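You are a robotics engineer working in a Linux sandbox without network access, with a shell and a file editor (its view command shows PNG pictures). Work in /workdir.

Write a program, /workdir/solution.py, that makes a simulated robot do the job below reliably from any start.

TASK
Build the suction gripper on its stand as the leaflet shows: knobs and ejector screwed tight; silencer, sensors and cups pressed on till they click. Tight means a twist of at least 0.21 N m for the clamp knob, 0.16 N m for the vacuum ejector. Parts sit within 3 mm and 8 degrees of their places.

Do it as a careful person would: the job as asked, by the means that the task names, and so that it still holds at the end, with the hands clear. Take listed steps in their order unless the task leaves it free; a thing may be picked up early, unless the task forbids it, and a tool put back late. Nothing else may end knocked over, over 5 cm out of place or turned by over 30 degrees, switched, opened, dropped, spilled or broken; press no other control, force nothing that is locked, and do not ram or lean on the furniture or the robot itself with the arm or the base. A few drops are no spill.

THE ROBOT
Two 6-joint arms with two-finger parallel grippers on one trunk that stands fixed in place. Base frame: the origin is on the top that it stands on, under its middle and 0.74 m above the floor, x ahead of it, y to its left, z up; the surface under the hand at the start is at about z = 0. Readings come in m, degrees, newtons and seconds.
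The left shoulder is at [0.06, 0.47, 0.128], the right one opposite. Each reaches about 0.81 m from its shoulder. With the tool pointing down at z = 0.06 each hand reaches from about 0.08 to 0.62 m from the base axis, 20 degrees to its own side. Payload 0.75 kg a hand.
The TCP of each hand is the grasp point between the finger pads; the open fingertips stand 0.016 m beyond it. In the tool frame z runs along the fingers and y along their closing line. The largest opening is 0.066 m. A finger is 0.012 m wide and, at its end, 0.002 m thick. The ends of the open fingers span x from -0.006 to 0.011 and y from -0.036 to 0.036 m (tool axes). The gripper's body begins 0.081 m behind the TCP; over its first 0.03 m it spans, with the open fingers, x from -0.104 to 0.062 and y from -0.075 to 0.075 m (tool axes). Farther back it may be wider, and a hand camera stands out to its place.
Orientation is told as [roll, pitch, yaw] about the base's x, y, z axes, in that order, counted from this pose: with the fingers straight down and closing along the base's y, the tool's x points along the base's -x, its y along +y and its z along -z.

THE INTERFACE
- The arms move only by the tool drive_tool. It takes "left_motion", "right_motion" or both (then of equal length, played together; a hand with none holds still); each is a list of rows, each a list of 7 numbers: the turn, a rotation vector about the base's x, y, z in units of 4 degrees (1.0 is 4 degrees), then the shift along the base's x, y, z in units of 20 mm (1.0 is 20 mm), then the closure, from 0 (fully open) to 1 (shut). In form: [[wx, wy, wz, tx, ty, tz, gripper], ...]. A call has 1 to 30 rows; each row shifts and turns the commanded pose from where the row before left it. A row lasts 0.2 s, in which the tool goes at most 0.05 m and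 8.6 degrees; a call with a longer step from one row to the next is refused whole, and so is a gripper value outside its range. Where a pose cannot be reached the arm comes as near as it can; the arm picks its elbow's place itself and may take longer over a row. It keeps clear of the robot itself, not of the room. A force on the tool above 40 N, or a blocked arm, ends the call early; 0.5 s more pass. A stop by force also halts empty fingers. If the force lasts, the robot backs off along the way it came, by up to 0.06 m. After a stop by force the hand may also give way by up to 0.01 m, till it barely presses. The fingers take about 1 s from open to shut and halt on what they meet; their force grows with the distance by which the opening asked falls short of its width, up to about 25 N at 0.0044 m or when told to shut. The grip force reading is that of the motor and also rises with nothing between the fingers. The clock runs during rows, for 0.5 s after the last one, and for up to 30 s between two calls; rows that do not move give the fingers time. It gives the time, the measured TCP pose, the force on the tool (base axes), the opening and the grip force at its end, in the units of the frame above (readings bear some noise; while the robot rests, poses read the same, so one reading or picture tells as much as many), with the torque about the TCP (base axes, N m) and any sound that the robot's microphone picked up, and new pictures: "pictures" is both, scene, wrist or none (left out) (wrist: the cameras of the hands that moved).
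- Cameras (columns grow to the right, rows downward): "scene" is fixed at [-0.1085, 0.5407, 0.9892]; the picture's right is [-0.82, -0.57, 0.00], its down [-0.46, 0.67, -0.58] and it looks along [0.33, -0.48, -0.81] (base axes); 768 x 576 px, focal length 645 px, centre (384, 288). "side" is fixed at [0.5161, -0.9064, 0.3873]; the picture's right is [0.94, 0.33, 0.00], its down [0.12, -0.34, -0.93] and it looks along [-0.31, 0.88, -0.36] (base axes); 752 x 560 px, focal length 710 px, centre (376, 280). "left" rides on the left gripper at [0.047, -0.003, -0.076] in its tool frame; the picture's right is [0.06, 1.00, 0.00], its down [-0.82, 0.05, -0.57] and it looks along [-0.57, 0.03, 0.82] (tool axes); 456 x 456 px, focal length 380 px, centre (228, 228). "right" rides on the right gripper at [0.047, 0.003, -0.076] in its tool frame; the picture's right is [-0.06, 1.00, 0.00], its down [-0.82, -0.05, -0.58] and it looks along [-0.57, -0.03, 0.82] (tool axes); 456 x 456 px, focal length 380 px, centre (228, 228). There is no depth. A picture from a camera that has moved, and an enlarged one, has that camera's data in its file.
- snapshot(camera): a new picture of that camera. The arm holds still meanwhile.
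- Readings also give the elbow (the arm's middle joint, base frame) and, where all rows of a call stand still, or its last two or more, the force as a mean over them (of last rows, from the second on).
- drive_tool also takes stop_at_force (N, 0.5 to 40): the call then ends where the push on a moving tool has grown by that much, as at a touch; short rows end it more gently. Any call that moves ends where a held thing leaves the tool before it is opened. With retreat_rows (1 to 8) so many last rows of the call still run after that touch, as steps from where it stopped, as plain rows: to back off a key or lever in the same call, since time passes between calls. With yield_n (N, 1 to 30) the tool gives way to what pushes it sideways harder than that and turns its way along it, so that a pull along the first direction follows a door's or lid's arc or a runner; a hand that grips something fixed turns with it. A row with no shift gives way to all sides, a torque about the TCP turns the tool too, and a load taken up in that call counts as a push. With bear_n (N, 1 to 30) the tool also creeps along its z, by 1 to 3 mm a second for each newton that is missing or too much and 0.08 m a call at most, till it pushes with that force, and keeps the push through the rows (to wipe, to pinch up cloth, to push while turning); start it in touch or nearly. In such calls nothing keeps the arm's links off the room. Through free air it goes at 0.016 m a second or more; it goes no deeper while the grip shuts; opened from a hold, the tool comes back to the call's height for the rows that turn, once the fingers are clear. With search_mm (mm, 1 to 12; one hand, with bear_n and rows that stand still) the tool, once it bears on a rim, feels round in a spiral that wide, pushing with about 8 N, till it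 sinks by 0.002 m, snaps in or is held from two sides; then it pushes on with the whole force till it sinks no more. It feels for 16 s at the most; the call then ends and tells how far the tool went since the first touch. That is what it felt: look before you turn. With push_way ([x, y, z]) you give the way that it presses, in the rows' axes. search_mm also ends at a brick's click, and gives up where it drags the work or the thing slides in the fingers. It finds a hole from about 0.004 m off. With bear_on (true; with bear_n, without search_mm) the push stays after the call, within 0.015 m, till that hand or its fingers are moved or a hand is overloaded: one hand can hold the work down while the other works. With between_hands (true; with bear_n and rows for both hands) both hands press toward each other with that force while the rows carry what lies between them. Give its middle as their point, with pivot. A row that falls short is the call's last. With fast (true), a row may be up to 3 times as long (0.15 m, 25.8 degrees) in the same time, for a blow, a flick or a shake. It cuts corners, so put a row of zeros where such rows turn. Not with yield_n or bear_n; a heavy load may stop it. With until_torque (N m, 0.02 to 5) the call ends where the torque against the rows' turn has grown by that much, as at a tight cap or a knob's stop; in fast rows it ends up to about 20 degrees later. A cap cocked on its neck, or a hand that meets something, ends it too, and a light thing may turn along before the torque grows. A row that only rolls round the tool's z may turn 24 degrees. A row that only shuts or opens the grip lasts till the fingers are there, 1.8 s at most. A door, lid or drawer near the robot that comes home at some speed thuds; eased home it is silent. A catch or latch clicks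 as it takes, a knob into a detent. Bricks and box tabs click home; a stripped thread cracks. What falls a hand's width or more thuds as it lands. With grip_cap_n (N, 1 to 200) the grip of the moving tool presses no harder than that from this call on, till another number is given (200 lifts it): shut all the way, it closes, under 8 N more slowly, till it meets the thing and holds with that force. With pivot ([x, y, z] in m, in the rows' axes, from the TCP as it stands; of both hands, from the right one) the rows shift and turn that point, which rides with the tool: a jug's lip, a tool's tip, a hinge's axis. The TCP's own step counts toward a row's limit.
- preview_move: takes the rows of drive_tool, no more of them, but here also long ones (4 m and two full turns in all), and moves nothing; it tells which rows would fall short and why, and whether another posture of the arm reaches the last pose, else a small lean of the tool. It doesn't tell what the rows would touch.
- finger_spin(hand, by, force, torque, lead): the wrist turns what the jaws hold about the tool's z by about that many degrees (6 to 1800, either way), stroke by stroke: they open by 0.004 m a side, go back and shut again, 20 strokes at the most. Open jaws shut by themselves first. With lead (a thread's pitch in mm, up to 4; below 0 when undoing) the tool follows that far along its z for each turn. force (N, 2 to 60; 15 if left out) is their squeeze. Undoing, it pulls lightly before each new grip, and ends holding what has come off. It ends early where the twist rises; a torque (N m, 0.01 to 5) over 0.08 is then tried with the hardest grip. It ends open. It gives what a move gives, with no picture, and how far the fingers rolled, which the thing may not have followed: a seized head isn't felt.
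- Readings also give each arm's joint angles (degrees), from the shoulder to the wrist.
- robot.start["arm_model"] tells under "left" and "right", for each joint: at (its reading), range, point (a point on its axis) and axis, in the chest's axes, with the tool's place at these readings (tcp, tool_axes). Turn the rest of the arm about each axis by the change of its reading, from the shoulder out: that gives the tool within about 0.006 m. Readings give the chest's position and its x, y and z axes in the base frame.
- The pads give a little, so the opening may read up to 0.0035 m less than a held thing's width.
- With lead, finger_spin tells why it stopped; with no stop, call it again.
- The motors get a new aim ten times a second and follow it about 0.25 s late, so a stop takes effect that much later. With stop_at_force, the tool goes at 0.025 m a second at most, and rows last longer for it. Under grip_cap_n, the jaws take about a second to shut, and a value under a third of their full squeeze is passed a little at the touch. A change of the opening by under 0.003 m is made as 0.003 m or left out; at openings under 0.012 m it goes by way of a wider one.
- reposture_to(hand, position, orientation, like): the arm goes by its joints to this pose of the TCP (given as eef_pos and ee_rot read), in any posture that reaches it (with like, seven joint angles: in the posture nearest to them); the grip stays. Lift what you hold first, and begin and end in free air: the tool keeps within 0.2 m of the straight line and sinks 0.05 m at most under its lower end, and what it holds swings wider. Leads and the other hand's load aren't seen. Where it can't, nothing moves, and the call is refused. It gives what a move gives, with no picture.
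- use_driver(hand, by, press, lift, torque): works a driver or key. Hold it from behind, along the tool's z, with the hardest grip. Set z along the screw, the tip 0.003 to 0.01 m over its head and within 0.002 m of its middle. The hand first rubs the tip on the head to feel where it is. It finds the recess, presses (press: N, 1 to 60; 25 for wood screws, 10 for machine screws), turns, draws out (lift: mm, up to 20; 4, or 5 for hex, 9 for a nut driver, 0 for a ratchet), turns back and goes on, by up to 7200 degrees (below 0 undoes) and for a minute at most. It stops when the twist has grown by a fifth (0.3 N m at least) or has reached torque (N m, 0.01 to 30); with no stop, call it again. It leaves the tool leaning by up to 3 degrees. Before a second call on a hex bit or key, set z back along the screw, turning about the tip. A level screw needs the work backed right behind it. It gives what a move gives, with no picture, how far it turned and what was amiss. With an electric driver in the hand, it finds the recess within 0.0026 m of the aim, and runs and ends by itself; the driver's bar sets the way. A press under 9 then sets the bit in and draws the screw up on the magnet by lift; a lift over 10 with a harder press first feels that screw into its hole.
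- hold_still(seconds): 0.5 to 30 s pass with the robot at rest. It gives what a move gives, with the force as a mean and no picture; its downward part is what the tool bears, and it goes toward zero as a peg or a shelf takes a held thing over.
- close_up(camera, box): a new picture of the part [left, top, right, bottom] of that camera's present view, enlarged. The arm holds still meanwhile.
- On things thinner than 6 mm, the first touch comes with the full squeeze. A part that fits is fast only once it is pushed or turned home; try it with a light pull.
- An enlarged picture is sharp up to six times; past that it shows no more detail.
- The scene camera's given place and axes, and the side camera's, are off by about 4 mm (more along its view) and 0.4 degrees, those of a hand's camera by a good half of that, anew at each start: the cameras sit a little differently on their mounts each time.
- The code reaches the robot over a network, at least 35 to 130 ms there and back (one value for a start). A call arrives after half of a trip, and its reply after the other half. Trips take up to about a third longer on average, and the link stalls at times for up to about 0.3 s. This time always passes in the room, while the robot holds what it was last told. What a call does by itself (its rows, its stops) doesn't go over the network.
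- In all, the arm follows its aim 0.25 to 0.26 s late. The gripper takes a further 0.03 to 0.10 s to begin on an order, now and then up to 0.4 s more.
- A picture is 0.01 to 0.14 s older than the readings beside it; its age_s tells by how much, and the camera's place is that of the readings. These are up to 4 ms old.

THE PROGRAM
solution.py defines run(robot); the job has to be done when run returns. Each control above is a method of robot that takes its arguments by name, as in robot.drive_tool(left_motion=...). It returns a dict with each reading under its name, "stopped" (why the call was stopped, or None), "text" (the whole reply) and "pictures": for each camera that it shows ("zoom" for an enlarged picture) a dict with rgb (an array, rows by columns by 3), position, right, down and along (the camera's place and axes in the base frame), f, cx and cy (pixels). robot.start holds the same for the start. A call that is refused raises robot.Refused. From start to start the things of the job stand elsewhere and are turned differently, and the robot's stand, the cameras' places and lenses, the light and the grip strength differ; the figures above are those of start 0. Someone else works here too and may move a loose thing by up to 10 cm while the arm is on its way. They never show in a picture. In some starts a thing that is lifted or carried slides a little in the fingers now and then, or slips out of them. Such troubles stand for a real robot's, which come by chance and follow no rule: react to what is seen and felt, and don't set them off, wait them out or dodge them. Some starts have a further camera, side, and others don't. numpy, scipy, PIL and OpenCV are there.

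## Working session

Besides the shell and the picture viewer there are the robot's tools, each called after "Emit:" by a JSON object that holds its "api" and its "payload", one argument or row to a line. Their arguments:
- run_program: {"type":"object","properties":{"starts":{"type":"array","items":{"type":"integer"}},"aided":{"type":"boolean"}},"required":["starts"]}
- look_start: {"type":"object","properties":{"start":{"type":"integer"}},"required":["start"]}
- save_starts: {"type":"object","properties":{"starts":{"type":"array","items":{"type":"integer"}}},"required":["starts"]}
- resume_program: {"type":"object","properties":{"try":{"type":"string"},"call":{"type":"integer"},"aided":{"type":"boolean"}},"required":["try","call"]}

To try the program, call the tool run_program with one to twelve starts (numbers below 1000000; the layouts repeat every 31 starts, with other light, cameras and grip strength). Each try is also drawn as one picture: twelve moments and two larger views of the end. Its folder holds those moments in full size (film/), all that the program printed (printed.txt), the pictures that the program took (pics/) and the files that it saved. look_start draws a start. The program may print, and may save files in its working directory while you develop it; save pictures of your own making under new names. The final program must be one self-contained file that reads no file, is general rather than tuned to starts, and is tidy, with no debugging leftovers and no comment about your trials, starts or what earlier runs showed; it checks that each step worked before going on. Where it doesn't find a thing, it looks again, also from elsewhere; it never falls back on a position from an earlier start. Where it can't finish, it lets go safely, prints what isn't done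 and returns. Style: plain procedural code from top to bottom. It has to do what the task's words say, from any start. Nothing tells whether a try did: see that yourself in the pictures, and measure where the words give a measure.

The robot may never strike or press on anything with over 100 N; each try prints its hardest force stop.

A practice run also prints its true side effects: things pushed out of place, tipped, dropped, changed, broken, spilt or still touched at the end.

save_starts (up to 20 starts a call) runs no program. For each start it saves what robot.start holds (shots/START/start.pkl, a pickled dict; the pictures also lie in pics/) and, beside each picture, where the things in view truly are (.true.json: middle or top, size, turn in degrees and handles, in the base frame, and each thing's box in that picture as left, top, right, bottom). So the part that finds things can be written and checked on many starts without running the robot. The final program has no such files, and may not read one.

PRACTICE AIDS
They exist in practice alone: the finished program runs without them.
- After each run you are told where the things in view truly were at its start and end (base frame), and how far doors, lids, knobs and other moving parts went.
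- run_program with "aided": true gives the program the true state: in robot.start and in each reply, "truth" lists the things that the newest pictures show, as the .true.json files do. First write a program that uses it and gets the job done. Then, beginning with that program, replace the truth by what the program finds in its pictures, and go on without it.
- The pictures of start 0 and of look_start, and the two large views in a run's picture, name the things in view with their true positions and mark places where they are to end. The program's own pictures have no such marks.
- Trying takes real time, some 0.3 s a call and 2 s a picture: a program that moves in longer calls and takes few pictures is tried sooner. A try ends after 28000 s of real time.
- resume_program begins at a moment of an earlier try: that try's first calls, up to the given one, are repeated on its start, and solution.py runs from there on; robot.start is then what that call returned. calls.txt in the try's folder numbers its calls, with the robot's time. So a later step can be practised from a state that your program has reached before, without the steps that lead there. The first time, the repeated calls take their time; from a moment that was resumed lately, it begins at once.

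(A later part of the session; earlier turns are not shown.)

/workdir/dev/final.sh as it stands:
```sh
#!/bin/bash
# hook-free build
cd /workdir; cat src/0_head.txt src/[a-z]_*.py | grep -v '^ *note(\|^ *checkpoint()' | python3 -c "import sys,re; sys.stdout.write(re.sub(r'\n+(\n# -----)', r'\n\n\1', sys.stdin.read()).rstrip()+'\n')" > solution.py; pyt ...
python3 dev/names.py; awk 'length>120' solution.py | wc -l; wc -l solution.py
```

```bash
cd /workdir && ls && diff -r src src_bak_034; ls runs | tail -20
```

```text
__pycache__
dev
pics
runs
shots
solution.py
solution_032.py
src
src_bak_0130
src_bak_023
src_bak_024
src_bak_026
src_bak_031
src_bak_032
src_bak_034
src_bak_0430
src_bak_0515
start0
tmp
diff -r src/l_pick.py src_bak_034/l_pick.py
66a67
>     prior = belief(centre, (1, 0.6, 1), (1.5, 5, 1.5), tool[:3, :3])
68,77c69,71
<     def swung(pitches):
<         return [nudged(mean, centre, np.r_[0, 0, 0, pitch * DEG * tool[:3, 1]]) for pitch in pitches]
< 
<     def slid(start):
<         return [start] + [T for _, T in slide(views[0], K["model"], start, 24)]
< 
<     def refined(start, about=mean, play=1):
<         prior = belief(centre, (play, 0.6, play), (1.5, 5, 1.5), tool[:3, :3])
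<         rough = fit(views[:1], K["model"], start, prior, mean=about)[0]
<         T, agree = fit(views, K["model"], rough, prior, reaches=(4, 3, 2, 1.5, 1.2), mean=about)[:2]
---
>     def refined(start):
>         rough = fit(views[:1], K["model"], start, prior, mean=mean)[0]
>         T, agree = fit(views, K["model"], rough, prior, reaches=(4, 3, 2, 1.5, 1.2), mean=mean)[:2]
79c73
<         return agree - 20 * moved - 0.1 * (play > 1), agree, T
---
>         return agree - 20 * moved, agree, T
81,86c75,80
<     fits = [refined(mean)]
<     if fits[0][1] < 0.9 * part["agreed"]:
<         fits += [refined(start) for about in swung(range(-21, 22, 7)) for start in slid(about)]
<     if max(f[1] for f in fits) < 0.8 * part["agreed"] and not K["spins"]:
<         fits += [refined(start, about, 3) for about in swung(range(-60, 61, 10)) for start in slid(about)]
<     _, agree, T = max(fits, key=lambda f: f[0])
---
>     best = refined(mean)
>     if best[1] < 0.9 * part["agreed"]:
>         swung = [nudged(mean, centre, np.r_[0, 0, 0, pitch * DEG * tool[:3, 1]]) for pitch in range(-21, 22, 7)]
>         starts = swung + [T for start in swung for _, T in slide(views[0], K["model"], start, 24)]
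>         best = max(best, *map(refined, starts), key=lambda f: f[0])
>     _, agree, T = best
032_start236
032_start237
033_start158
033_start182
033_start188
033_start193
033_start198
033_start227
034_start222
034_start226
034_start229
034_start231
034_start232
034_start239
034_start240
034_start243
034_start244
034_start245
034_start246
034_start247
```

View /workdir/tmp/a.png

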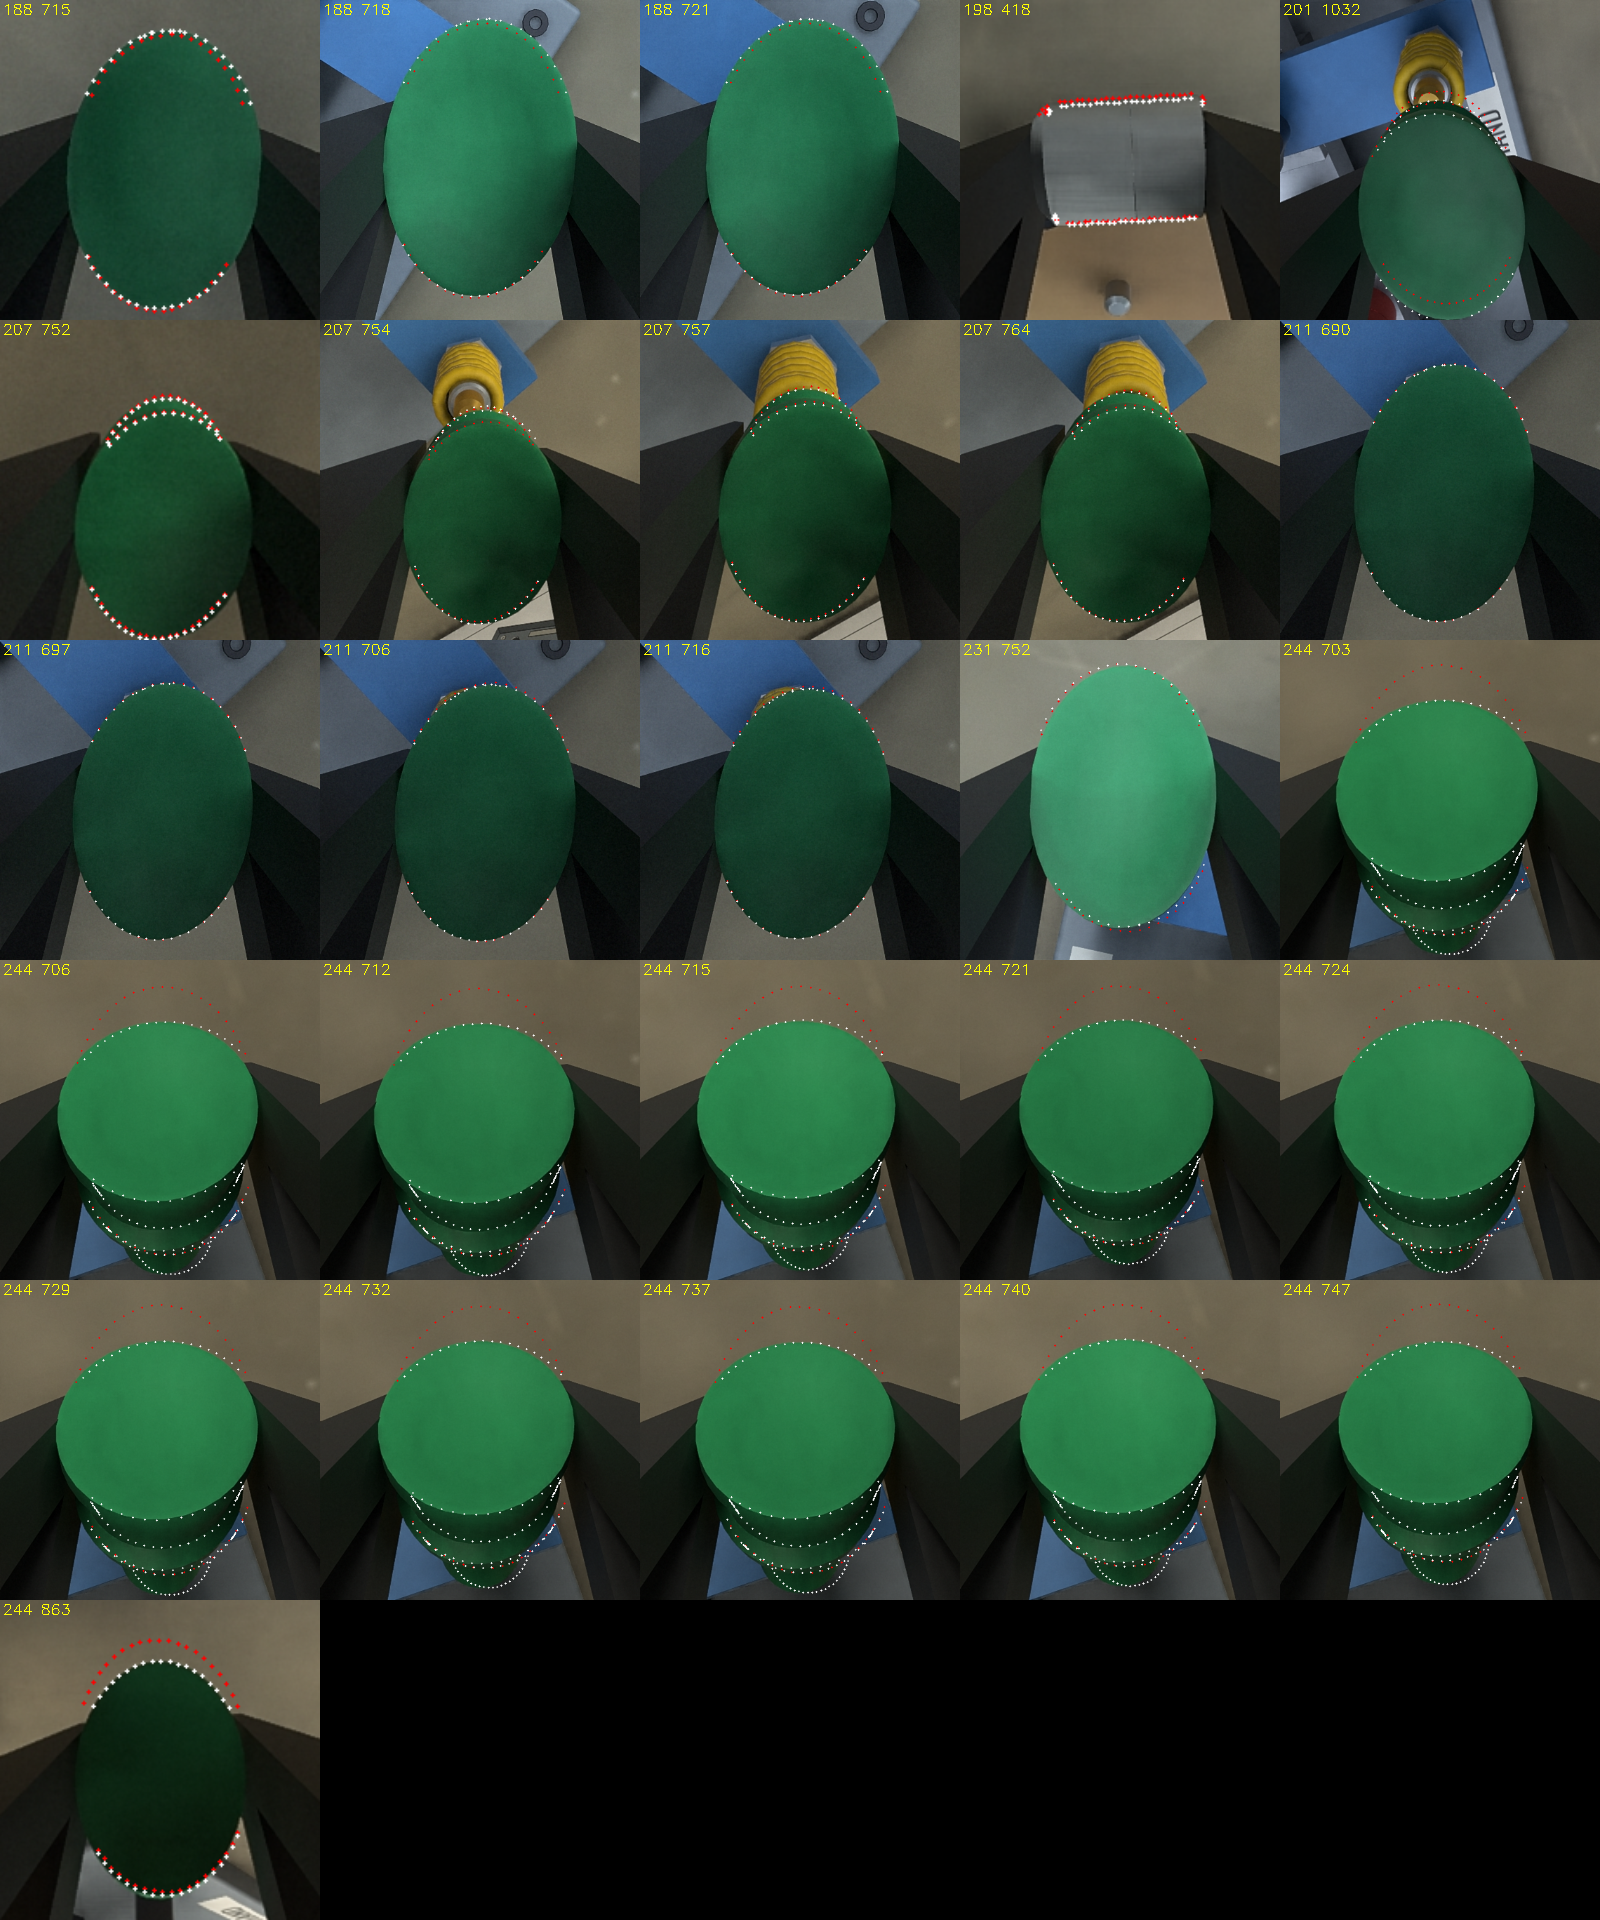

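```bash
cd /workdir && sed -n 45,110p src/l_pick.py && bash dev/final.sh && wc solution.py && python3 -c "import ast;ast.parse(open('solution.py').read())" && ls runs | sed 's/.*start//' | sort -n | uniq | tr '\n' ' '
```

```text
    heading = np.arctan2(part["T"][1, 2], part["T"][0, 2])
    sides = sorted(SIDES, key=lambda side: np.linalg.norm(SHOULDER[side] - middle(part)) - 0.2 * (side == S["busy"]))
    for side, end in [(side, end) for side in sides for end in ((0, 180), (180,), (0,))]:
        yaws = heading + np.add.outer(end, [0, 15, -15]).ravel() * DEG
        view = look(side, middle(part), (0.17, 0.22, 0.28), yaws, (0.55, 0.45, 0.7))
        part = examine(view, part) if view else part
        if not part or "hole" in part:
            return
    part["hole"] = -part["T"][:3, 2]


def roundness(side):
    """What share of its width the held part keeps in the grip: a cup is squashed till it sits on its stem."""
    part = S["held"][side]
    return min(1, opening(side) / (0.925 * span("cup", part["in_hand"]))) if part["kind"] == "cup" else 1


def feel(views, side):
    """Measure how the held part sits in the hand. Gives how well the pictures agree."""
    part, tool = S["held"][side], views[0]["tool"]
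    K, centre = KINDS[part["kind"]], apply(tool, PADS)
    mean = tool @ np.diag([1, roundness(side), 1, 1]) @ part["in_hand"]

    def swung(pitches):
        return [nudged(mean, centre, np.r_[0, 0, 0, pitch * DEG * tool[:3, 1]]) for pitch in pitches]

    def slid(start):
        return [start] + [T for _, T in slide(views[0], K["model"], start, 24)]

    def refined(start, about=mean, play=1):
        prior = belief(centre, (play, 0.6, play), (1.5, 5, 1.5), tool[:3, :3])
        rough = fit(views[:1], K["model"], start, prior, mean=about)[0]
        T, agree = fit(views, K["model"], rough, prior, reaches=(4, 3, 2, 1.5, 1.2), mean=about)[:2]
        moved = np.linalg.norm(apply(T, K["skin"][::20]) - apply(mean, K["skin"][::20]), axis=1).mean()
        return agree - 20 * moved - 0.1 * (play > 1), agree, T

    fits = [refined(mean)]
    if fits[0][1] < 0.9 * part["agreed"]:
        fits += [refined(start) for about in swung(range(-21, 22, 7)) for start in slid(about)]
    if max(f[1] for f in fits) < 0.8 * part["agreed"] and not K["spins"]:
        fits += [refined(start, about, 3) for about in swung(range(-60, 61, 10)) for start in slid(about)]
    _, agree, T = max(fits, key=lambda f: f[0])
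    change = inv(tool) @ T @ inv(mean) @ tool
    slip = np.r_[apply(change, PADS) - PADS, rotvec(change)]
    note('feel', part["kind"], 'agree', agree, 'shift', slip[:3] * 1000, 'turn', slip[3:] / DEG)
    if agree > 0.4:
        part["in_hand"] = nudged(part["in_hand"], PADS, slip * [1, 0, 1, 0, 1, 0])    # the pads allow no other slip
        part["agreed"] = max(agree, 0.55)
        update_hands()
    return agree


def close_on(side, part, in_hand, width):
    """From just before a part, go in and shut the fingers on it. True if they hold it."""
    kind, grasp = part["kind"], part["T"] @ inv(in_hand)
    settle(side, backed(grasp, 0.018), 1.5 * MM, tries=2)
    straight(side, backed(grasp, 0.004), 0.007)
    straight(side, grasp, 0.004)
    settle(side, grasp, 1.0 * MM, tries=3)
    settle(side, grasp, 2.5 * MM, tries=3)
    note('grasp miss', miss(side, grasp) * 1000, S["reply"][side + "_force"])
    grip(side, 0)
    note('gripped', opening(side) * 1000, S["reply"][side + "_grasp_force"], miss(side, grasp) * 1000)
    whole, give = span(kind, in_hand), 0.016 if kind == "cup" else 0.006
    if not max(whole - give, 0.4 * whole) < opening(side) < whole + 0.004:
        S["failed"].append((side, grasp, 2.5))
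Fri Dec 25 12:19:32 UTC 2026
0
2657 solution.py
  2657  16978 123102 solution.py
0 1 2 3 4 5 6 7 8 10 11 12 15 21 24 27 31 32 33 34 36 38 39 42 43 45 48 55 62 63 64 66 67 69 70 72 73 74 75 78 93 94 97 101 103 105 106 107 109 110 113 115 126 127 129 131 135 139 143 145 148 149 151 154 158 161 164 173 174 176 178 181 182 183 184 185 188 191 193 195 197 198 200 201 203 207 210 211 217 218 220 221 222 223 225 226 227 229 230 231 232 233 235 236 237 239 240 243 244 245 246 247 
```

```bash
cd /workdir && cp -r src src_bak_035 && cp solution.py solution_035.py && grep -n "note(\|open(\|pickle" solution.py | head
```

```text
(no output)
```

Emit:
{"api": "run_program", "payload": {
  "starts": [219,224,228,234,238,241,242,248,251,256,262,275]
}}

```text
start 219: the program ran to its end; ended at 1402 s after 898 calls; force stops 0; side effects: none; picture: runs/035_start219/film.png
truly, at the start (base frame, m): tool spine middle [0.403, 0.414, 0.023], turned -171.0 degrees; cross arm middle [0.068, 0.257, 0.025], turned -167.0 degrees; stem spring middle [0.389, -0.282, 0.013], turned -76.0 degrees; stem spring middle [0.191, -0.465, 0.013], turned -31.0 degrees; cross arm middle [0.234, 0.198, 0.025], turned -97.0 degrees; stem spring middle [0.295, -0.143, 0.008], turned -166.0 degrees; stem spring middle [0.175, -0.129, 0.013], turned -71.0 degrees; clamp knob middle [0.359, 0.174, 0.01], turned -146.0 degrees; pan sensor middle [0.353, -0.123, 0.008], turned -59.0 degrees; suction cup middle [0.257, 0.059, 0.024], turned 114.0 degrees; suction cup middle [0.457, -0.316, 0.012], turned -25.0 degrees; clamp knob middle [0.332, 0.318, 0.01], turned -168.0 degrees; pan sensor middle [0.382, -0.04, 0.008], turned 33.0 degrees; suction cup middle [0.301, -0.464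, 0.012], turned -28.0 degrees; suction cup middle [0.296, -0.235, 0.026], turned -6.0 degrees; vacuum ejector middle [0.148, -0.008, 0.014], turned 160.0 degrees
truly, at the end (base frame, m): tool spine middle [0.27, 0.01, 0.059], turned 90.0 degrees; cross arm middle [0.27, 0.095, 0.081], turned -90.0 degrees; stem spring middle [0.212, 0.094, 0.085], turned -115.0 degrees; stem spring middle [0.327, 0.095, 0.085], turned -179.0 degrees; cross arm middle [0.271, -0.075, 0.081], turned 91.0 degrees; stem spring middle [0.213, -0.076, 0.085], turned 87.0 degrees; stem spring middle [0.328, -0.074, 0.085], turned -76.0 degrees; clamp knob middle [0.271, -0.075, 0.078], turned 160.0 degrees; pan sensor middle [0.27, -0.034, 0.072], turned -80.0 degrees; suction cup middle [0.328, 0.095, 0.111], turned -40.0 degrees; suction cup middle [0.213, -0.076, 0.111], turned 37.0 degrees; clamp knob middle [0.269, 0.095, 0.078], turned 160.0 degrees; pan sensor middle [0.27, 0.054, 0.072], turned -145.0 degrees; suction cup middle [0.212, 0.094, 0.111], turned 178.0 degrees; suction cup middle [0.329, -0.074, 0.111], turned 10.0 degrees; vacuum ejector middle [0.27, 0.01, 0.075], turned 156.0 degrees
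The gripper is built.

start 224: the program ran to its end; ended at 1565 s after 971 calls; force stops 0; side effects: none; picture: runs/035_start224/film.png
truly, at the start (base frame, m): tool spine middle [0.225, 0.241, 0.023], turned -173.0 degrees; cross arm middle [0.546, 0.351, 0.025], turned 91.0 degrees; stem spring middle [0.163, -0.082, 0.013], turned -147.0 degrees; stem spring middle [0.282, -0.202, 0.027], turned 60.0 degrees; cross arm middle [0.402, 0.429, 0.025], turned -1.0 degrees; stem spring middle [0.203, -0.149, 0.013], turned 92.0 degrees; stem spring middle [0.31, -0.102, 0.013], turned 71.0 degrees; clamp knob middle [0.315, 0.517, 0.01], turned 6.0 degrees; pan sensor middle [0.38, -0.108, 0.008], turned 174.0 degrees; suction cup middle [0.295, -0.418, 0.012], turned 51.0 degrees; suction cup middle [0.439, -0.166, 0.013], turned -172.0 degrees; clamp knob middle [0.155, 0.107, 0.01], turned 136.0 degrees; pan sensor middle [0.194, -0.305, 0.008], turned 134.0 degrees; suction cup middle [0.188, -0.028, 0.012], turned 77.0 degrees; suction cup middle [0.322, -0.255, 0.026], turned -70.0 degrees; vacuum ejector middle [0.266, 0.08, 0.026], turned 21.0 degrees
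truly, at the end (base frame, m): tool spine middle [0.32, 0.06, 0.059], turned 90.0 degrees; cross arm middle [0.321, -0.025, 0.081], turned 91.0 degrees; stem spring middle [0.378, 0.145, 0.085], turned -107.0 degrees; stem spring middle [0.378, -0.024, 0.085], turned -37.0 degrees; cross arm middle [0.32, 0.145, 0.081], turned 91.0 degrees; stem spring middle [0.263, 0.144, 0.085], turned -94.0 degrees; stem spring middle [0.263, -0.025, 0.085], turned 41.0 degrees; clamp knob middle [0.32, 0.145, 0.078], turned -66.0 degrees; pan sensor middle [0.32, 0.104, 0.072], turned -148.0 degrees; suction cup middle [0.263, -0.026, 0.111], turned 95.0 degrees; suction cup middle [0.379, -0.024, 0.111], turned -23.0 degrees; clamp knob middle [0.32, -0.025, 0.078], turned 162.0 degrees; pan sensor middle [0.32, 0.016, 0.072], turned 167.0 degrees; suction cup middle [0.378, 0.145, 0.111], turned -35.0 degrees; suction cup middle [0.262, 0.144, 0.111], turned 111.0 degrees; vacuum ejector middle [0.32, 0.06, 0.075], turned -112.0 degrees
Trouble: the sensor slipped out of the hand
Trouble: the cup does not lie right in the hand
The gripper is built.

start 228: the program ran to its end; ended at 1546 s after 1025 calls; force stops 0; side effects: none; picture: runs/035_start228/film.png
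truly, at the start (base frame, m): tool spine middle [0.313, 0.342, 0.023], turned -79.0 degrees; cross arm middle [0.457, 0.162, 0.025], turned 6.0 degrees; stem spring middle [0.301, 0.006, 0.025], turned -55.0 degrees; stem spring middle [0.219, -0.093, 0.013], turned 144.0 degrees; cross arm middle [0.215, 0.303, 0.025], turned 176.0 degrees; stem spring middle [0.443, -0.324, 0.013], turned -161.0 degrees; stem spring middle [0.369, -0.384, 0.013], turned -65.0 degrees; clamp knob middle [0.474, 0.381, 0.01], turned -144.0 degrees; pan sensor middle [0.162, -0.1, 0.008], turned -13.0 degrees; suction cup middle [0.193, -0.028, 0.012], turned 62.0 degrees; suction cup middle [0.179, -0.381, 0.012], turned 99.0 degrees; clamp knob middle [0.445, 0.32, 0.01], turned 131.0 degrees; pan sensor middle [0.432, -0.283, 0.008], turned 100.0 degrees; suction cup middle [0.32, -0.159, 0.026], turned -74.0 degrees; suction cup middle [0.196, -0.144, 0.012], turned -86.0 degrees; vacuum ejector middle [0.274, -0.385, 0.014], turned -2.0 degrees
truly, at the end (base frame, m): tool spine middle [0.32, 0.06, 0.059], turned -91.0 degrees; cross arm middle [0.319, -0.025, 0.081], turned 90.0 degrees; stem spring middle [0.378, 0.144, 0.085], turned -62.0 degrees; stem spring middle [0.263, 0.146, 0.085], turned 8.0 degrees; cross arm middle [0.321, 0.145, 0.081], turned -91.0 degrees; stem spring middle [0.376, -0.025, 0.085], turned -52.0 degrees; stem spring middle [0.261, -0.026, 0.085], turned -82.0 degrees; clamp knob middle [0.321, 0.145, 0.078], turned 160.0 degrees; pan sensor middle [0.321, 0.104, 0.072], turned -148.0 degrees; suction cup middle [0.379, 0.144, 0.111], turned 33.0 degrees; suction cup middle [0.377, -0.025, 0.111], turned 118.0 degrees; clamp knob middle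 [0.319, -0.025, 0.078], turned 102.0 degrees; pan sensor middle [0.319, 0.016, 0.072], turned 165.0 degrees; suction cup middle [0.261, -0.026, 0.111], turned 167.0 degrees; suction cup middle [0.263, 0.146, 0.111], turned 78.0 degrees; vacuum ejector middle [0.32, 0.06, 0.075], turned -80.0 degrees
Trouble: the cup did not stay on its seat
The gripper is built.

start 234: the program ran to its end; ended at 1354 s after 842 calls; force stops 0; side effects: none; picture: runs/035_start234/film.png
truly, at the start (base frame, m): tool spine middle [0.203, 0.48, 0.023], turned -117.0 degrees; cross arm middle [0.45, 0.337, 0.025], turned 83.0 degrees; stem spring middle [0.132, -0.332, 0.008], turned 27.0 degrees; stem spring middle [0.176, 0.129, 0.025], turned -67.0 degrees; cross arm middle [0.011, 0.22, 0.025], turned -20.0 degrees; stem spring middle [0.243, 0.165, 0.025], turned 13.0 degrees; stem spring middle [0.246, -0.358, 0.013], turned 39.0 degrees; clamp knob middle [0.133, 0.333, 0.01], turned 179.0 degrees; pan sensor middle [0.046, -0.297, 0.008], turned 53.0 degrees; suction cup middle [0.329, 0.03, 0.012], turned 127.0 degrees; suction cup middle [0.254, -0.164, 0.026], turned 121.0 degrees; clamp knob middle [0.102, 0.278, 0.01], turned -178.0 degrees; pan sensor middle [0.255, -0.05, 0.008], turned -38.0 degrees; suction cup middle [0.148, -0.364, 0.012], turned -85.0 degrees; suction cup middle [0.094, -0.05, 0.012], turned -17.0 degrees; vacuum ejector middle [0.373, -0.231, 0.014], turned -47.0 degrees
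truly, at the end (base frame, m): tool spine middle [0.22, 0.11, 0.059], turned -91.0 degrees; cross arm middle [0.219, 0.025, 0.081], turned 90.0 degrees; stem spring middle [0.161, 0.025, 0.085], turned 137.0 degrees; stem spring middle [0.276, 0.025, 0.085], turned -17.0 degrees; cross arm middle [0.221, 0.195, 0.081], turned 90.0 degrees; stem spring middle [0.278, 0.195, 0.085], turned 61.0 degrees; stem spring middle [0.163, 0.195, 0.085], turned -102.0 degrees; clamp knob middle [0.219, 0.025, 0.078], turned 142.0 degrees; pan sensor middle [0.219, 0.066, 0.072], turned 18.0 degrees; suction cup middle [0.279, 0.195, 0.111], turned -113.0 degrees; suction cup middle [0.277, 0.025, 0.111], turned 146.0 degrees; clamp knob middle [0.221, 0.195, 0.078], turned -137.0 degrees; pan sensor middle [0.22, 0.154, 0.072], turned 4.0 degrees; suction cup middle [0.161, 0.026, 0.111], turned 3.0 degrees; suction cup middle [0.163, 0.195, 0.111], turned -33.0 degrees; vacuum ejector middle [0.22, 0.11, 0.075], turned -124.0 degrees
The gripper is built.

start 238: the program ran to its end; ended at 1389 s after 884 calls; force stops 0; side effects: none; picture: runs/035_start238/film.png
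truly, at the start (base frame, m): tool spine middle [0.206, 0.344, 0.023], turned 5.0 degrees; cross arm middle [0.419, 0.185, 0.025], turned 180.0 degrees; stem spring middle [0.452, -0.44, 0.013], turned 23.0 degrees; stem spring middle [0.505, -0.373, 0.013], turned -169.0 degrees; cross arm middle [0.555, 0.276, 0.025], turned 174.0 degrees; stem spring middle [0.169, -0.099, 0.013], turned -157.0 degrees; stem spring middle [0.381, -0.364, 0.027], turned -61.0 degrees; clamp knob middle [0.334, 0.151, 0.01], turned 176.0 degrees; pan sensor middle [0.066, -0.278, 0.008], turned 113.0 degrees; suction cup middle [0.044, -0.238, 0.012], turned -94.0 degrees; suction cup middle [0.145, -0.016, 0.013], turned 19.0 degrees; clamp knob middle [0.23, 0.187, 0.01], turned 92.0 degrees; pan sensor middle [0.336, -0.201, 0.008], turned 165.0 degrees; suction cup middle [0.323, -0.152, 0.024], turned 100.0 degrees; suction cup middle [0.369, -0.258, 0.026], turned 167.0 degrees; vacuum ejector middle [0.181, -0.015, 0.014], turned -35.0 degrees
truly, at the end (base frame, m): tool spine middle [0.32, -0.04, 0.059], turned 90.0 degrees; cross arm middle [0.32, 0.046, 0.081], turned -90.0 degrees; stem spring middle [0.377, -0.125, 0.085], turned 86.0 degrees; stem spring middle [0.262, -0.124, 0.085], turned -120.0 degrees; cross arm middle [0.319, -0.125, 0.081], turned -90.0 degrees; stem spring middle [0.377, 0.045, 0.085], turned -5.0 degrees; stem spring middle [0.262, 0.046, 0.085], turned 93.0 degrees; clamp knob middle [0.32, -0.125, 0.078], turned -34.0 degrees; pan sensor middle [0.32, -0.084, 0.072], turned -116.0 degrees; suction cup middle [0.262, 0.046, 0.111], turned 144.0 degrees; suction cup middle [0.261, -0.124, 0.111], turned 156.0 degrees; clamp knob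 middle [0.32, 0.045, 0.078], turned 98.0 degrees; pan sensor middle [0.32, 0.004, 0.072], turned -177.0 degrees; suction cup middle [0.378, 0.046, 0.111], turned 141.0 degrees; suction cup middle [0.377, -0.125, 0.111], turned -179.0 degrees; vacuum ejector middle [0.32, -0.04, 0.075], turned 164.0 degrees
Trouble: the sensor slipped out of the hand
The gripper is built.

start 241: the program ran to its end; ended at 1626 s after 997 calls; force stops 0; side effects: none; picture: runs/035_start241/film.png
truly, at the start (base frame, m): tool spine middle [0.113, 0.317, 0.023], turned -15.0 degrees; cross arm middle [0.451, 0.204, 0.025], turned -18.0 degrees; stem spring middle [0.46, -0.163, 0.008], turned -95.0 degrees; stem spring middle [0.31, -0.154, 0.027], turned 145.0 degrees; cross arm middle [0.389, 0.519, 0.025], turned -79.0 degrees; stem spring middle [0.206, -0.2, 0.013], turned -155.0 degrees; stem spring middle [0.256, -0.109, 0.013], turned -169.0 degrees; clamp knob middle [0.381, 0.227, 0.01], turned 62.0 degrees; pan sensor middle [0.145, -0.083, 0.008], turned -5.0 degrees; suction cup middle [0.172, -0.268, 0.012], turned 106.0 degrees; suction cup middle [0.352, -0.311, 0.026], turned 67.0 degrees; clamp knob middle [0.489, 0.315, 0.01], turned -115.0 degrees; pan sensor middle [0.478, -0.089, 0.008], turned -174.0 degrees; suction cup middle [0.195, -0.408, 0.012], turned -111.0 degrees; suction cup middle [0.223, -0.036, 0.013], turned -39.0 degrees; vacuum ejector middle [0.505, -0.267, 0.014], turned -30.0 degrees
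truly, at the end (base frame, m): tool spine middle [0.32, 0.06, 0.059], turned 90.0 degrees; cross arm middle [0.321, -0.025, 0.081], turned 90.0 degrees; stem spring middle [0.263, -0.025, 0.085], turned -121.0 degrees; stem spring middle [0.262, 0.145, 0.085], turned -23.0 degrees; cross arm middle [0.319, 0.144, 0.081], turned -90.0 degrees; stem spring middle [0.377, 0.144, 0.085], turned 92.0 degrees; stem spring middle [0.378, -0.025, 0.085], turned 103.0 degrees; clamp knob middle [0.32, -0.025, 0.078], turned 27.0 degrees; pan sensor middle [0.32, 0.104, 0.072], turned -172.0 degrees; suction cup middle [0.261, 0.145, 0.111], turned -93.0 degrees; suction cup middle [0.379, -0.025, 0.111], turned -8.0 degrees; clamp knob middle [0.32, 0.145, 0.078], turned 177.0 degrees; pan sensor middle [0.32, 0.016, 0.072], turned 140.0 degrees; suction cup middle [0.263, -0.025, 0.111], turned 131.0 degrees; suction cup middle [0.377, 0.144, 0.111], turned -11.0 degrees; vacuum ejector middle [0.32, 0.06, 0.075], turned -72.0 degrees
The gripper is built.

start 242: the program ran to its end; ended at 1327 s after 863 calls; force stops 0; side effects: none; picture: runs/035_start242/film.png
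truly, at the start (base frame, m): tool spine middle [0.226, 0.35, 0.023], turned 88.0 degrees; cross arm middle [0.368, 0.263, 0.025], turned -108.0 degrees; stem spring middle [0.352, -0.288, 0.027], turned 73.0 degrees; stem spring middle [0.165, 0.164, 0.013], turned -164.0 degrees; cross arm middle [0.34, 0.401, 0.025], turned -94.0 degrees; stem spring middle [0.191, -0.351, 0.013], turned -77.0 degrees; stem spring middle [0.256, -0.362, 0.013], turned 25.0 degrees; clamp knob middle [0.503, 0.327, 0.01], turned -117.0 degrees; pan sensor middle [0.389, -0.279, 0.008], turned -118.0 degrees; suction cup middle [0.23, 0.072, 0.024], turned -166.0 degrees; suction cup middle [0.143, -0.325, 0.012], turned 46.0 degrees; clamp knob middle [0.062, 0.306, 0.01], turned -154.0 degrees; pan sensor middle [0.176, -0.265, 0.008], turned 73.0 degrees; suction cup middle [0.138, 0.009, 0.012], turned -30.0 degrees; suction cup middle [0.372, -0.027, 0.012], turned -143.0 degrees; vacuum ejector middle [0.396, -0.135, 0.014], turned -148.0 degrees
truly, at the end (base frame, m): tool spine middle [0.27, 0.11, 0.059], turned 90.0 degrees; cross arm middle [0.269, 0.026, 0.081], turned -90.0 degrees; stem spring middle [0.213, 0.196, 0.085], turned -78.0 degrees; stem spring middle [0.328, 0.195, 0.085], turned 116.0 degrees; cross arm middle [0.27, 0.196, 0.081], turned -91.0 degrees; stem spring middle [0.211, 0.027, 0.085], turned -33.0 degrees; stem spring middle [0.327, 0.026, 0.085], turned 167.0 degrees; clamp knob middle [0.269, 0.025, 0.078], turned 99.0 degrees; pan sensor middle [0.27, 0.154, 0.072], turned -164.0 degrees; suction cup middle [0.328, 0.195, 0.111], turned 146.0 degrees; suction cup middle [0.327, 0.025, 0.111], turned 151.0 degrees; clamp knob middle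 [0.27, 0.195, 0.078], turned -140.0 degrees; pan sensor middle [0.27, 0.066, 0.072], turned -3.0 degrees; suction cup middle [0.211, 0.026, 0.111], turned 138.0 degrees; suction cup middle [0.212, 0.196, 0.111], turned 110.0 degrees; vacuum ejector middle [0.27, 0.11, 0.075], turned 15.0 degrees
Trouble: no hand can take the knob
The gripper is built.

start 248: the program ran to its end; ended at 1345 s after 912 calls; force stops 0; side effects: none; picture: runs/035_start248/film.png
truly, at the start (base frame, m): tool spine middle [0.195, 0.279, 0.023], turned 37.0 degrees; cross arm middle [0.438, 0.339, 0.025], turned -171.0 degrees; stem spring middle [0.388, 0.004, 0.013], turned 2.0 degrees; stem spring middle [0.369, -0.131, 0.008], turned 49.0 degrees; cross arm middle [0.235, 0.439, 0.025], turned 118.0 degrees; stem spring middle [0.266, -0.211, 0.027], turned -41.0 degrees; stem spring middle [0.418, -0.19, 0.013], turned 137.0 degrees; clamp knob middle [0.374, 0.234, 0.01], turned -102.0 degrees; pan sensor middle [0.065, -0.161, 0.008], turned 8.0 degrees; suction cup middle [0.436, -0.275, 0.012], turned 170.0 degrees; suction cup middle [0.385, -0.44, 0.012], turned 175.0 degrees; clamp knob middle [0.105, 0.101, 0.01], turned -151.0 degrees; pan sensor middle [0.143, -0.024, 0.008], turned -164.0 degrees; suction cup middle [0.126, -0.357, 0.012], turned -39.0 degrees; suction cup middle [0.285, -0.145, 0.013], turned 123.0 degrees; vacuum ejector middle [0.231, -0.436, 0.014], turned -125.0 degrees
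truly, at the end (base frame, m): tool spine middle [0.27, 0.01, 0.059], turned 91.0 degrees; cross arm middle [0.271, -0.075, 0.081], turned 90.0 degrees; stem spring middle [0.326, 0.095, 0.085], turned 21.0 degrees; stem spring middle [0.213, -0.076, 0.085], turned 71.0 degrees; cross arm middle [0.269, 0.095, 0.081], turned 91.0 degrees; stem spring middle [0.211, 0.094, 0.085], turned -113.0 degrees; stem spring middle [0.328, -0.074, 0.085], turned 133.0 degrees; clamp knob middle [0.269, 0.095, 0.078], turned -139.0 degrees; pan sensor middle [0.269, 0.054, 0.072], turned -89.0 degrees; suction cup middle [0.329, -0.075, 0.111], turned -131.0 degrees; suction cup middle [0.211, 0.094, 0.111], turned 42.0 degrees; clamp knob middle [0.271, -0.075, 0.078], turned 160.0 degrees; pan sensor middle [0.27, -0.034, 0.072], turned 101.0 degrees; suction cup middle [0.327, 0.096, 0.111], turned -173.0 degrees; suction cup middle [0.213, -0.075, 0.111], turned 143.0 degrees; vacuum ejector middle [0.27, 0.01, 0.075], turned 78.0 degrees
The gripper is built.

start 251: the program ran to its end; ended at 1403 s after 894 calls; force stops 0; side effects: none; picture: runs/035_start251/film.png
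truly, at the start (base frame, m): tool spine middle [0.099, 0.212, 0.023], turned -16.0 degrees; cross arm middle [0.178, 0.358, 0.025], turned 166.0 degrees; stem spring middle [0.346, 0.098, 0.025], turned -11.0 degrees; stem spring middle [0.317, -0.006, 0.025], turned 144.0 degrees; cross arm middle [0.371, 0.289, 0.025], turned -176.0 degrees; stem spring middle [0.433, -0.366, 0.013], turned -85.0 degrees; stem spring middle [0.216, -0.168, 0.013], turned 66.0 degrees; clamp knob middle [0.456, 0.169, 0.01], turned 64.0 degrees; pan sensor middle [0.159, -0.029, 0.008], turned -56.0 degrees; suction cup middle [0.192, -0.238, 0.012], turned 46.0 degrees; suction cup middle [0.383, -0.425, 0.012], turned 62.0 degrees; clamp knob middle [0.484, 0.258, 0.01], turned 6.0 degrees; pan sensor middle [0.439, -0.219, 0.008], turned -119.0 degrees; suction cup middle [0.162, -0.165, 0.012], turned -154.0 degrees; suction cup middle [0.224, -0.355, 0.012], turned 175.0 degrees; vacuum ejector middle [0.472, 0.108, 0.014], turned -37.0 degrees
truly, at the end (base frame, m): tool spine middle [0.32, 0.06, 0.059], turned -90.0 degrees; cross arm middle [0.32, -0.025, 0.081], turned 89.0 degrees; stem spring middle [0.263, 0.146, 0.085], turned -129.0 degrees; stem spring middle [0.378, 0.144, 0.085], turned 136.0 degrees; cross arm middle [0.32, 0.145, 0.081], turned -91.0 degrees; stem spring middle [0.377, -0.025, 0.085], turned -102.0 degrees; stem spring middle [0.262, -0.024, 0.085], turned 118.0 degrees; clamp knob middle [0.32, -0.025, 0.078], turned 40.0 degrees; pan sensor middle [0.32, 0.016, 0.072], turned 160.0 degrees; suction cup middle [0.378, -0.026, 0.111], turned 135.0 degrees; suction cup middle [0.262, -0.024, 0.111], turned -176.0 degrees; clamp knob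 middle [0.32, 0.145, 0.078], turned -4.0 degrees; pan sensor middle [0.32, 0.104, 0.072], turned -163.0 degrees; suction cup middle [0.378, 0.144, 0.111], turned -127.0 degrees; suction cup middle [0.262, 0.146, 0.111], turned 58.0 degrees; vacuum ejector middle [0.32, 0.06, 0.075], turned -172.0 degrees
Trouble: a straight move is out of reach
The gripper is built.

start 256: the program ran to its end; ended at 1276 s after 843 calls; force stops 0; side effects: none; picture: runs/035_start256/film.png
truly, at the start (base frame, m): tool spine middle [0.167, 0.331, 0.023], turned 157.0 degrees; cross arm middle [0.432, 0.169, 0.025], turned -152.0 degrees; stem spring middle [0.487, -0.009, 0.013], turned -177.0 degrees; stem spring middle [0.337, -0.285, 0.027], turned -178.0 degrees; cross arm middle [0.353, 0.427, 0.025], turned 133.0 degrees; stem spring middle [0.444, -0.376, 0.013], turned -53.0 degrees; stem spring middle [0.183, -0.338, 0.013], turned 131.0 degrees; clamp knob middle [0.169, 0.198, 0.01], turned -39.0 degrees; pan sensor middle [0.324, -0.498, 0.008], turned -30.0 degrees; suction cup middle [0.206, 0.037, 0.012], turned 19.0 degrees; suction cup middle [0.449, -0.056, 0.012], turned 113.0 degrees; clamp knob middle [0.339, 0.288, 0.01], turned -162.0 degrees; pan sensor middle [0.465, -0.179, 0.008], turned 179.0 degrees; suction cup middle [0.276, -0.527, 0.012], turned -65.0 degrees; suction cup middle [0.212, -0.21, 0.012], turned -24.0 degrees; vacuum ejector middle [0.182, -0.094, 0.014], turned -113.0 degrees
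truly, at the end (base frame, m): tool spine middle [0.32, -0.04, 0.059], turned -90.0 degrees; cross arm middle [0.32, 0.045, 0.081], turned -90.0 degrees; stem spring middle [0.262, -0.125, 0.085], turned -9.0 degrees; stem spring middle [0.377, -0.125, 0.085], turned -169.0 degrees; cross arm middle [0.319, -0.125, 0.081], turned 90.0 degrees; stem spring middle [0.378, 0.045, 0.085], turned 124.0 degrees; stem spring middle [0.262, 0.045, 0.085], turned -111.0 degrees; clamp knob middle [0.319, -0.125, 0.078], turned -35.0 degrees; pan sensor middle [0.32, 0.004, 0.072], turned -166.0 degrees; suction cup middle [0.378, 0.045, 0.111], turned -84.0 degrees; suction cup middle [0.261, -0.125, 0.111], turned 102.0 degrees; clamp knob middle [0.32, 0.045, 0.078], turned 162.0 degrees; pan sensor middle [0.32, -0.084, 0.072], turned 177.0 degrees; suction cup middle [0.262, 0.044, 0.111], turned -98.0 degrees; suction cup middle [0.377, -0.125, 0.111], turned -8.0 degrees; vacuum ejector middle [0.32, -0.04, 0.075], turned 4.0 degrees
The gripper is built.

start 262: the program ran to its end; ended at 1332 s after 864 calls; force stops 0; side effects: none; picture: runs/035_start262/film.png
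truly, at the start (base frame, m): tool spine middle [0.215, 0.481, 0.023], turned -85.0 degrees; cross arm middle [0.317, 0.331, 0.025], turned 82.0 degrees; stem spring middle [0.362, 0.119, 0.025], turned -25.0 degrees; stem spring middle [0.182, -0.133, 0.013], turned -70.0 degrees; cross arm middle [0.281, 0.257, 0.025], turned 85.0 degrees; stem spring middle [0.202, -0.171, 0.013], turned 6.0 degrees; stem spring middle [0.29, -0.091, 0.013], turned 140.0 degrees; clamp knob middle [0.425, 0.425, 0.01], turned -136.0 degrees; pan sensor middle [0.192, -0.381, 0.008], turned -145.0 degrees; suction cup middle [0.502, -0.27, 0.012], turned -111.0 degrees; suction cup middle [0.477, -0.157, 0.012], turned 90.0 degrees; clamp knob middle [0.273, 0.571, 0.01], turned 86.0 degrees; pan sensor middle [0.072, -0.245, 0.008], turned 50.0 degrees; suction cup middle [0.417, -0.388, 0.012], turned 95.0 degrees; suction cup middle [0.198, -0.081, 0.012], turned 88.0 degrees; vacuum ejector middle [0.29, -0.041, 0.026], turned -90.0 degrees
truly, at the end (base frame, m): tool spine middle [0.32, 0.06, 0.059], turned -90.0 degrees; cross arm middle [0.32, 0.145, 0.081], turned 90.0 degrees; stem spring middle [0.377, 0.145, 0.085], turned 33.0 degrees; stem spring middle [0.262, 0.145, 0.085], turned 139.0 degrees; cross arm middle [0.32, -0.025, 0.081], turned 92.0 degrees; stem spring middle [0.377, -0.023, 0.085], turned 31.0 degrees; stem spring middle [0.262, -0.026, 0.085], turned 113.0 degrees; clamp knob middle [0.32, -0.025, 0.078], turned 141.0 degrees; pan sensor middle [0.32, 0.016, 0.072], turned 164.0 degrees; suction cup middle [0.262, 0.145, 0.111], turned 130.0 degrees; suction cup middle [0.262, -0.027, 0.111], turned 76.0 degrees; clamp knob middle [0.319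, 0.145, 0.078], turned -18.0 degrees; pan sensor middle [0.32, 0.104, 0.072], turned -162.0 degrees; suction cup middle [0.378, -0.023, 0.111], turned -174.0 degrees; suction cup middle [0.378, 0.145, 0.111], turned 148.0 degrees; vacuum ejector middle [0.32, 0.06, 0.075], turned 161.0 degrees
The gripper is built.

start 275: the program ran to its end; ended at 1309 s after 795 calls; force stops 0; side effects: none; picture: runs/035_start275/film.png
truly, at the start (base frame, m): tool spine middle [0.32, 0.304, 0.023], turned 168.0 degrees; cross arm middle [0.105, 0.231, 0.025], turned 112.0 degrees; stem spring middle [0.272, -0.237, 0.027], turned -81.0 degrees; stem spring middle [0.156, -0.329, 0.013], turned -143.0 degrees; cross arm middle [0.07, 0.32, 0.025], turned -90.0 degrees; stem spring middle [0.393, -0.361, 0.013], turned 45.0 degrees; stem spring middle [0.455, -0.145, 0.013], turned -130.0 degrees; clamp knob middle [0.371, 0.221, 0.01], turned -175.0 degrees; pan sensor middle [0.42, 0.081, 0.008], turned -96.0 degrees; suction cup middle [0.305, -0.188, 0.026], turned -164.0 degrees; suction cup middle [0.436, -0.3, 0.012], turned -29.0 degrees; clamp knob middle [0.22, 0.47, 0.01], turned 34.0 degrees; pan sensor middle [0.109, -0.306, 0.008], turned -89.0 degrees; suction cup middle [0.256, -0.369, 0.012], turned -77.0 degrees; suction cup middle [0.229, -0.057, 0.02], turned 161.0 degrees; vacuum ejector middle [0.429, 0.18, 0.014], turned 72.0 degrees
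truly, at the end (base frame, m): tool spine middle [0.27, 0.11, 0.059], turned 89.0 degrees; cross arm middle [0.271, 0.195, 0.081], turned 89.0 degrees; stem spring middle [0.213, 0.197, 0.085], turned 136.0 degrees; stem spring middle [0.211, 0.026, 0.085], turned -107.0 degrees; cross arm middle [0.269, 0.026, 0.081], turned 89.0 degrees; stem spring middle [0.327, 0.025, 0.085], turned -172.0 degrees; stem spring middle [0.329, 0.194, 0.085], turned 167.0 degrees; clamp knob middle [0.269, 0.025, 0.078], turned -80.0 degrees; pan sensor middle [0.271, 0.154, 0.072], turned -168.0 degrees; suction cup middle [0.329, 0.194, 0.111], turned 43.0 degrees; suction cup middle [0.213, 0.196, 0.111], turned 146.0 degrees; clamp knob middle [0.271, 0.195, 0.078], turned -5.0 degrees; pan sensor middle [0.269, 0.066, 0.072], turned -166.0 degrees; suction cup middle [0.327, 0.025, 0.111], turned 57.0 degrees; suction cup middle [0.211, 0.026, 0.111], turned 70.0 degrees; vacuum ejector middle [0.27, 0.11, 0.075], turned 78.0 degrees
Trouble: the cross arm slipped out of the hand
The gripper is built.
```

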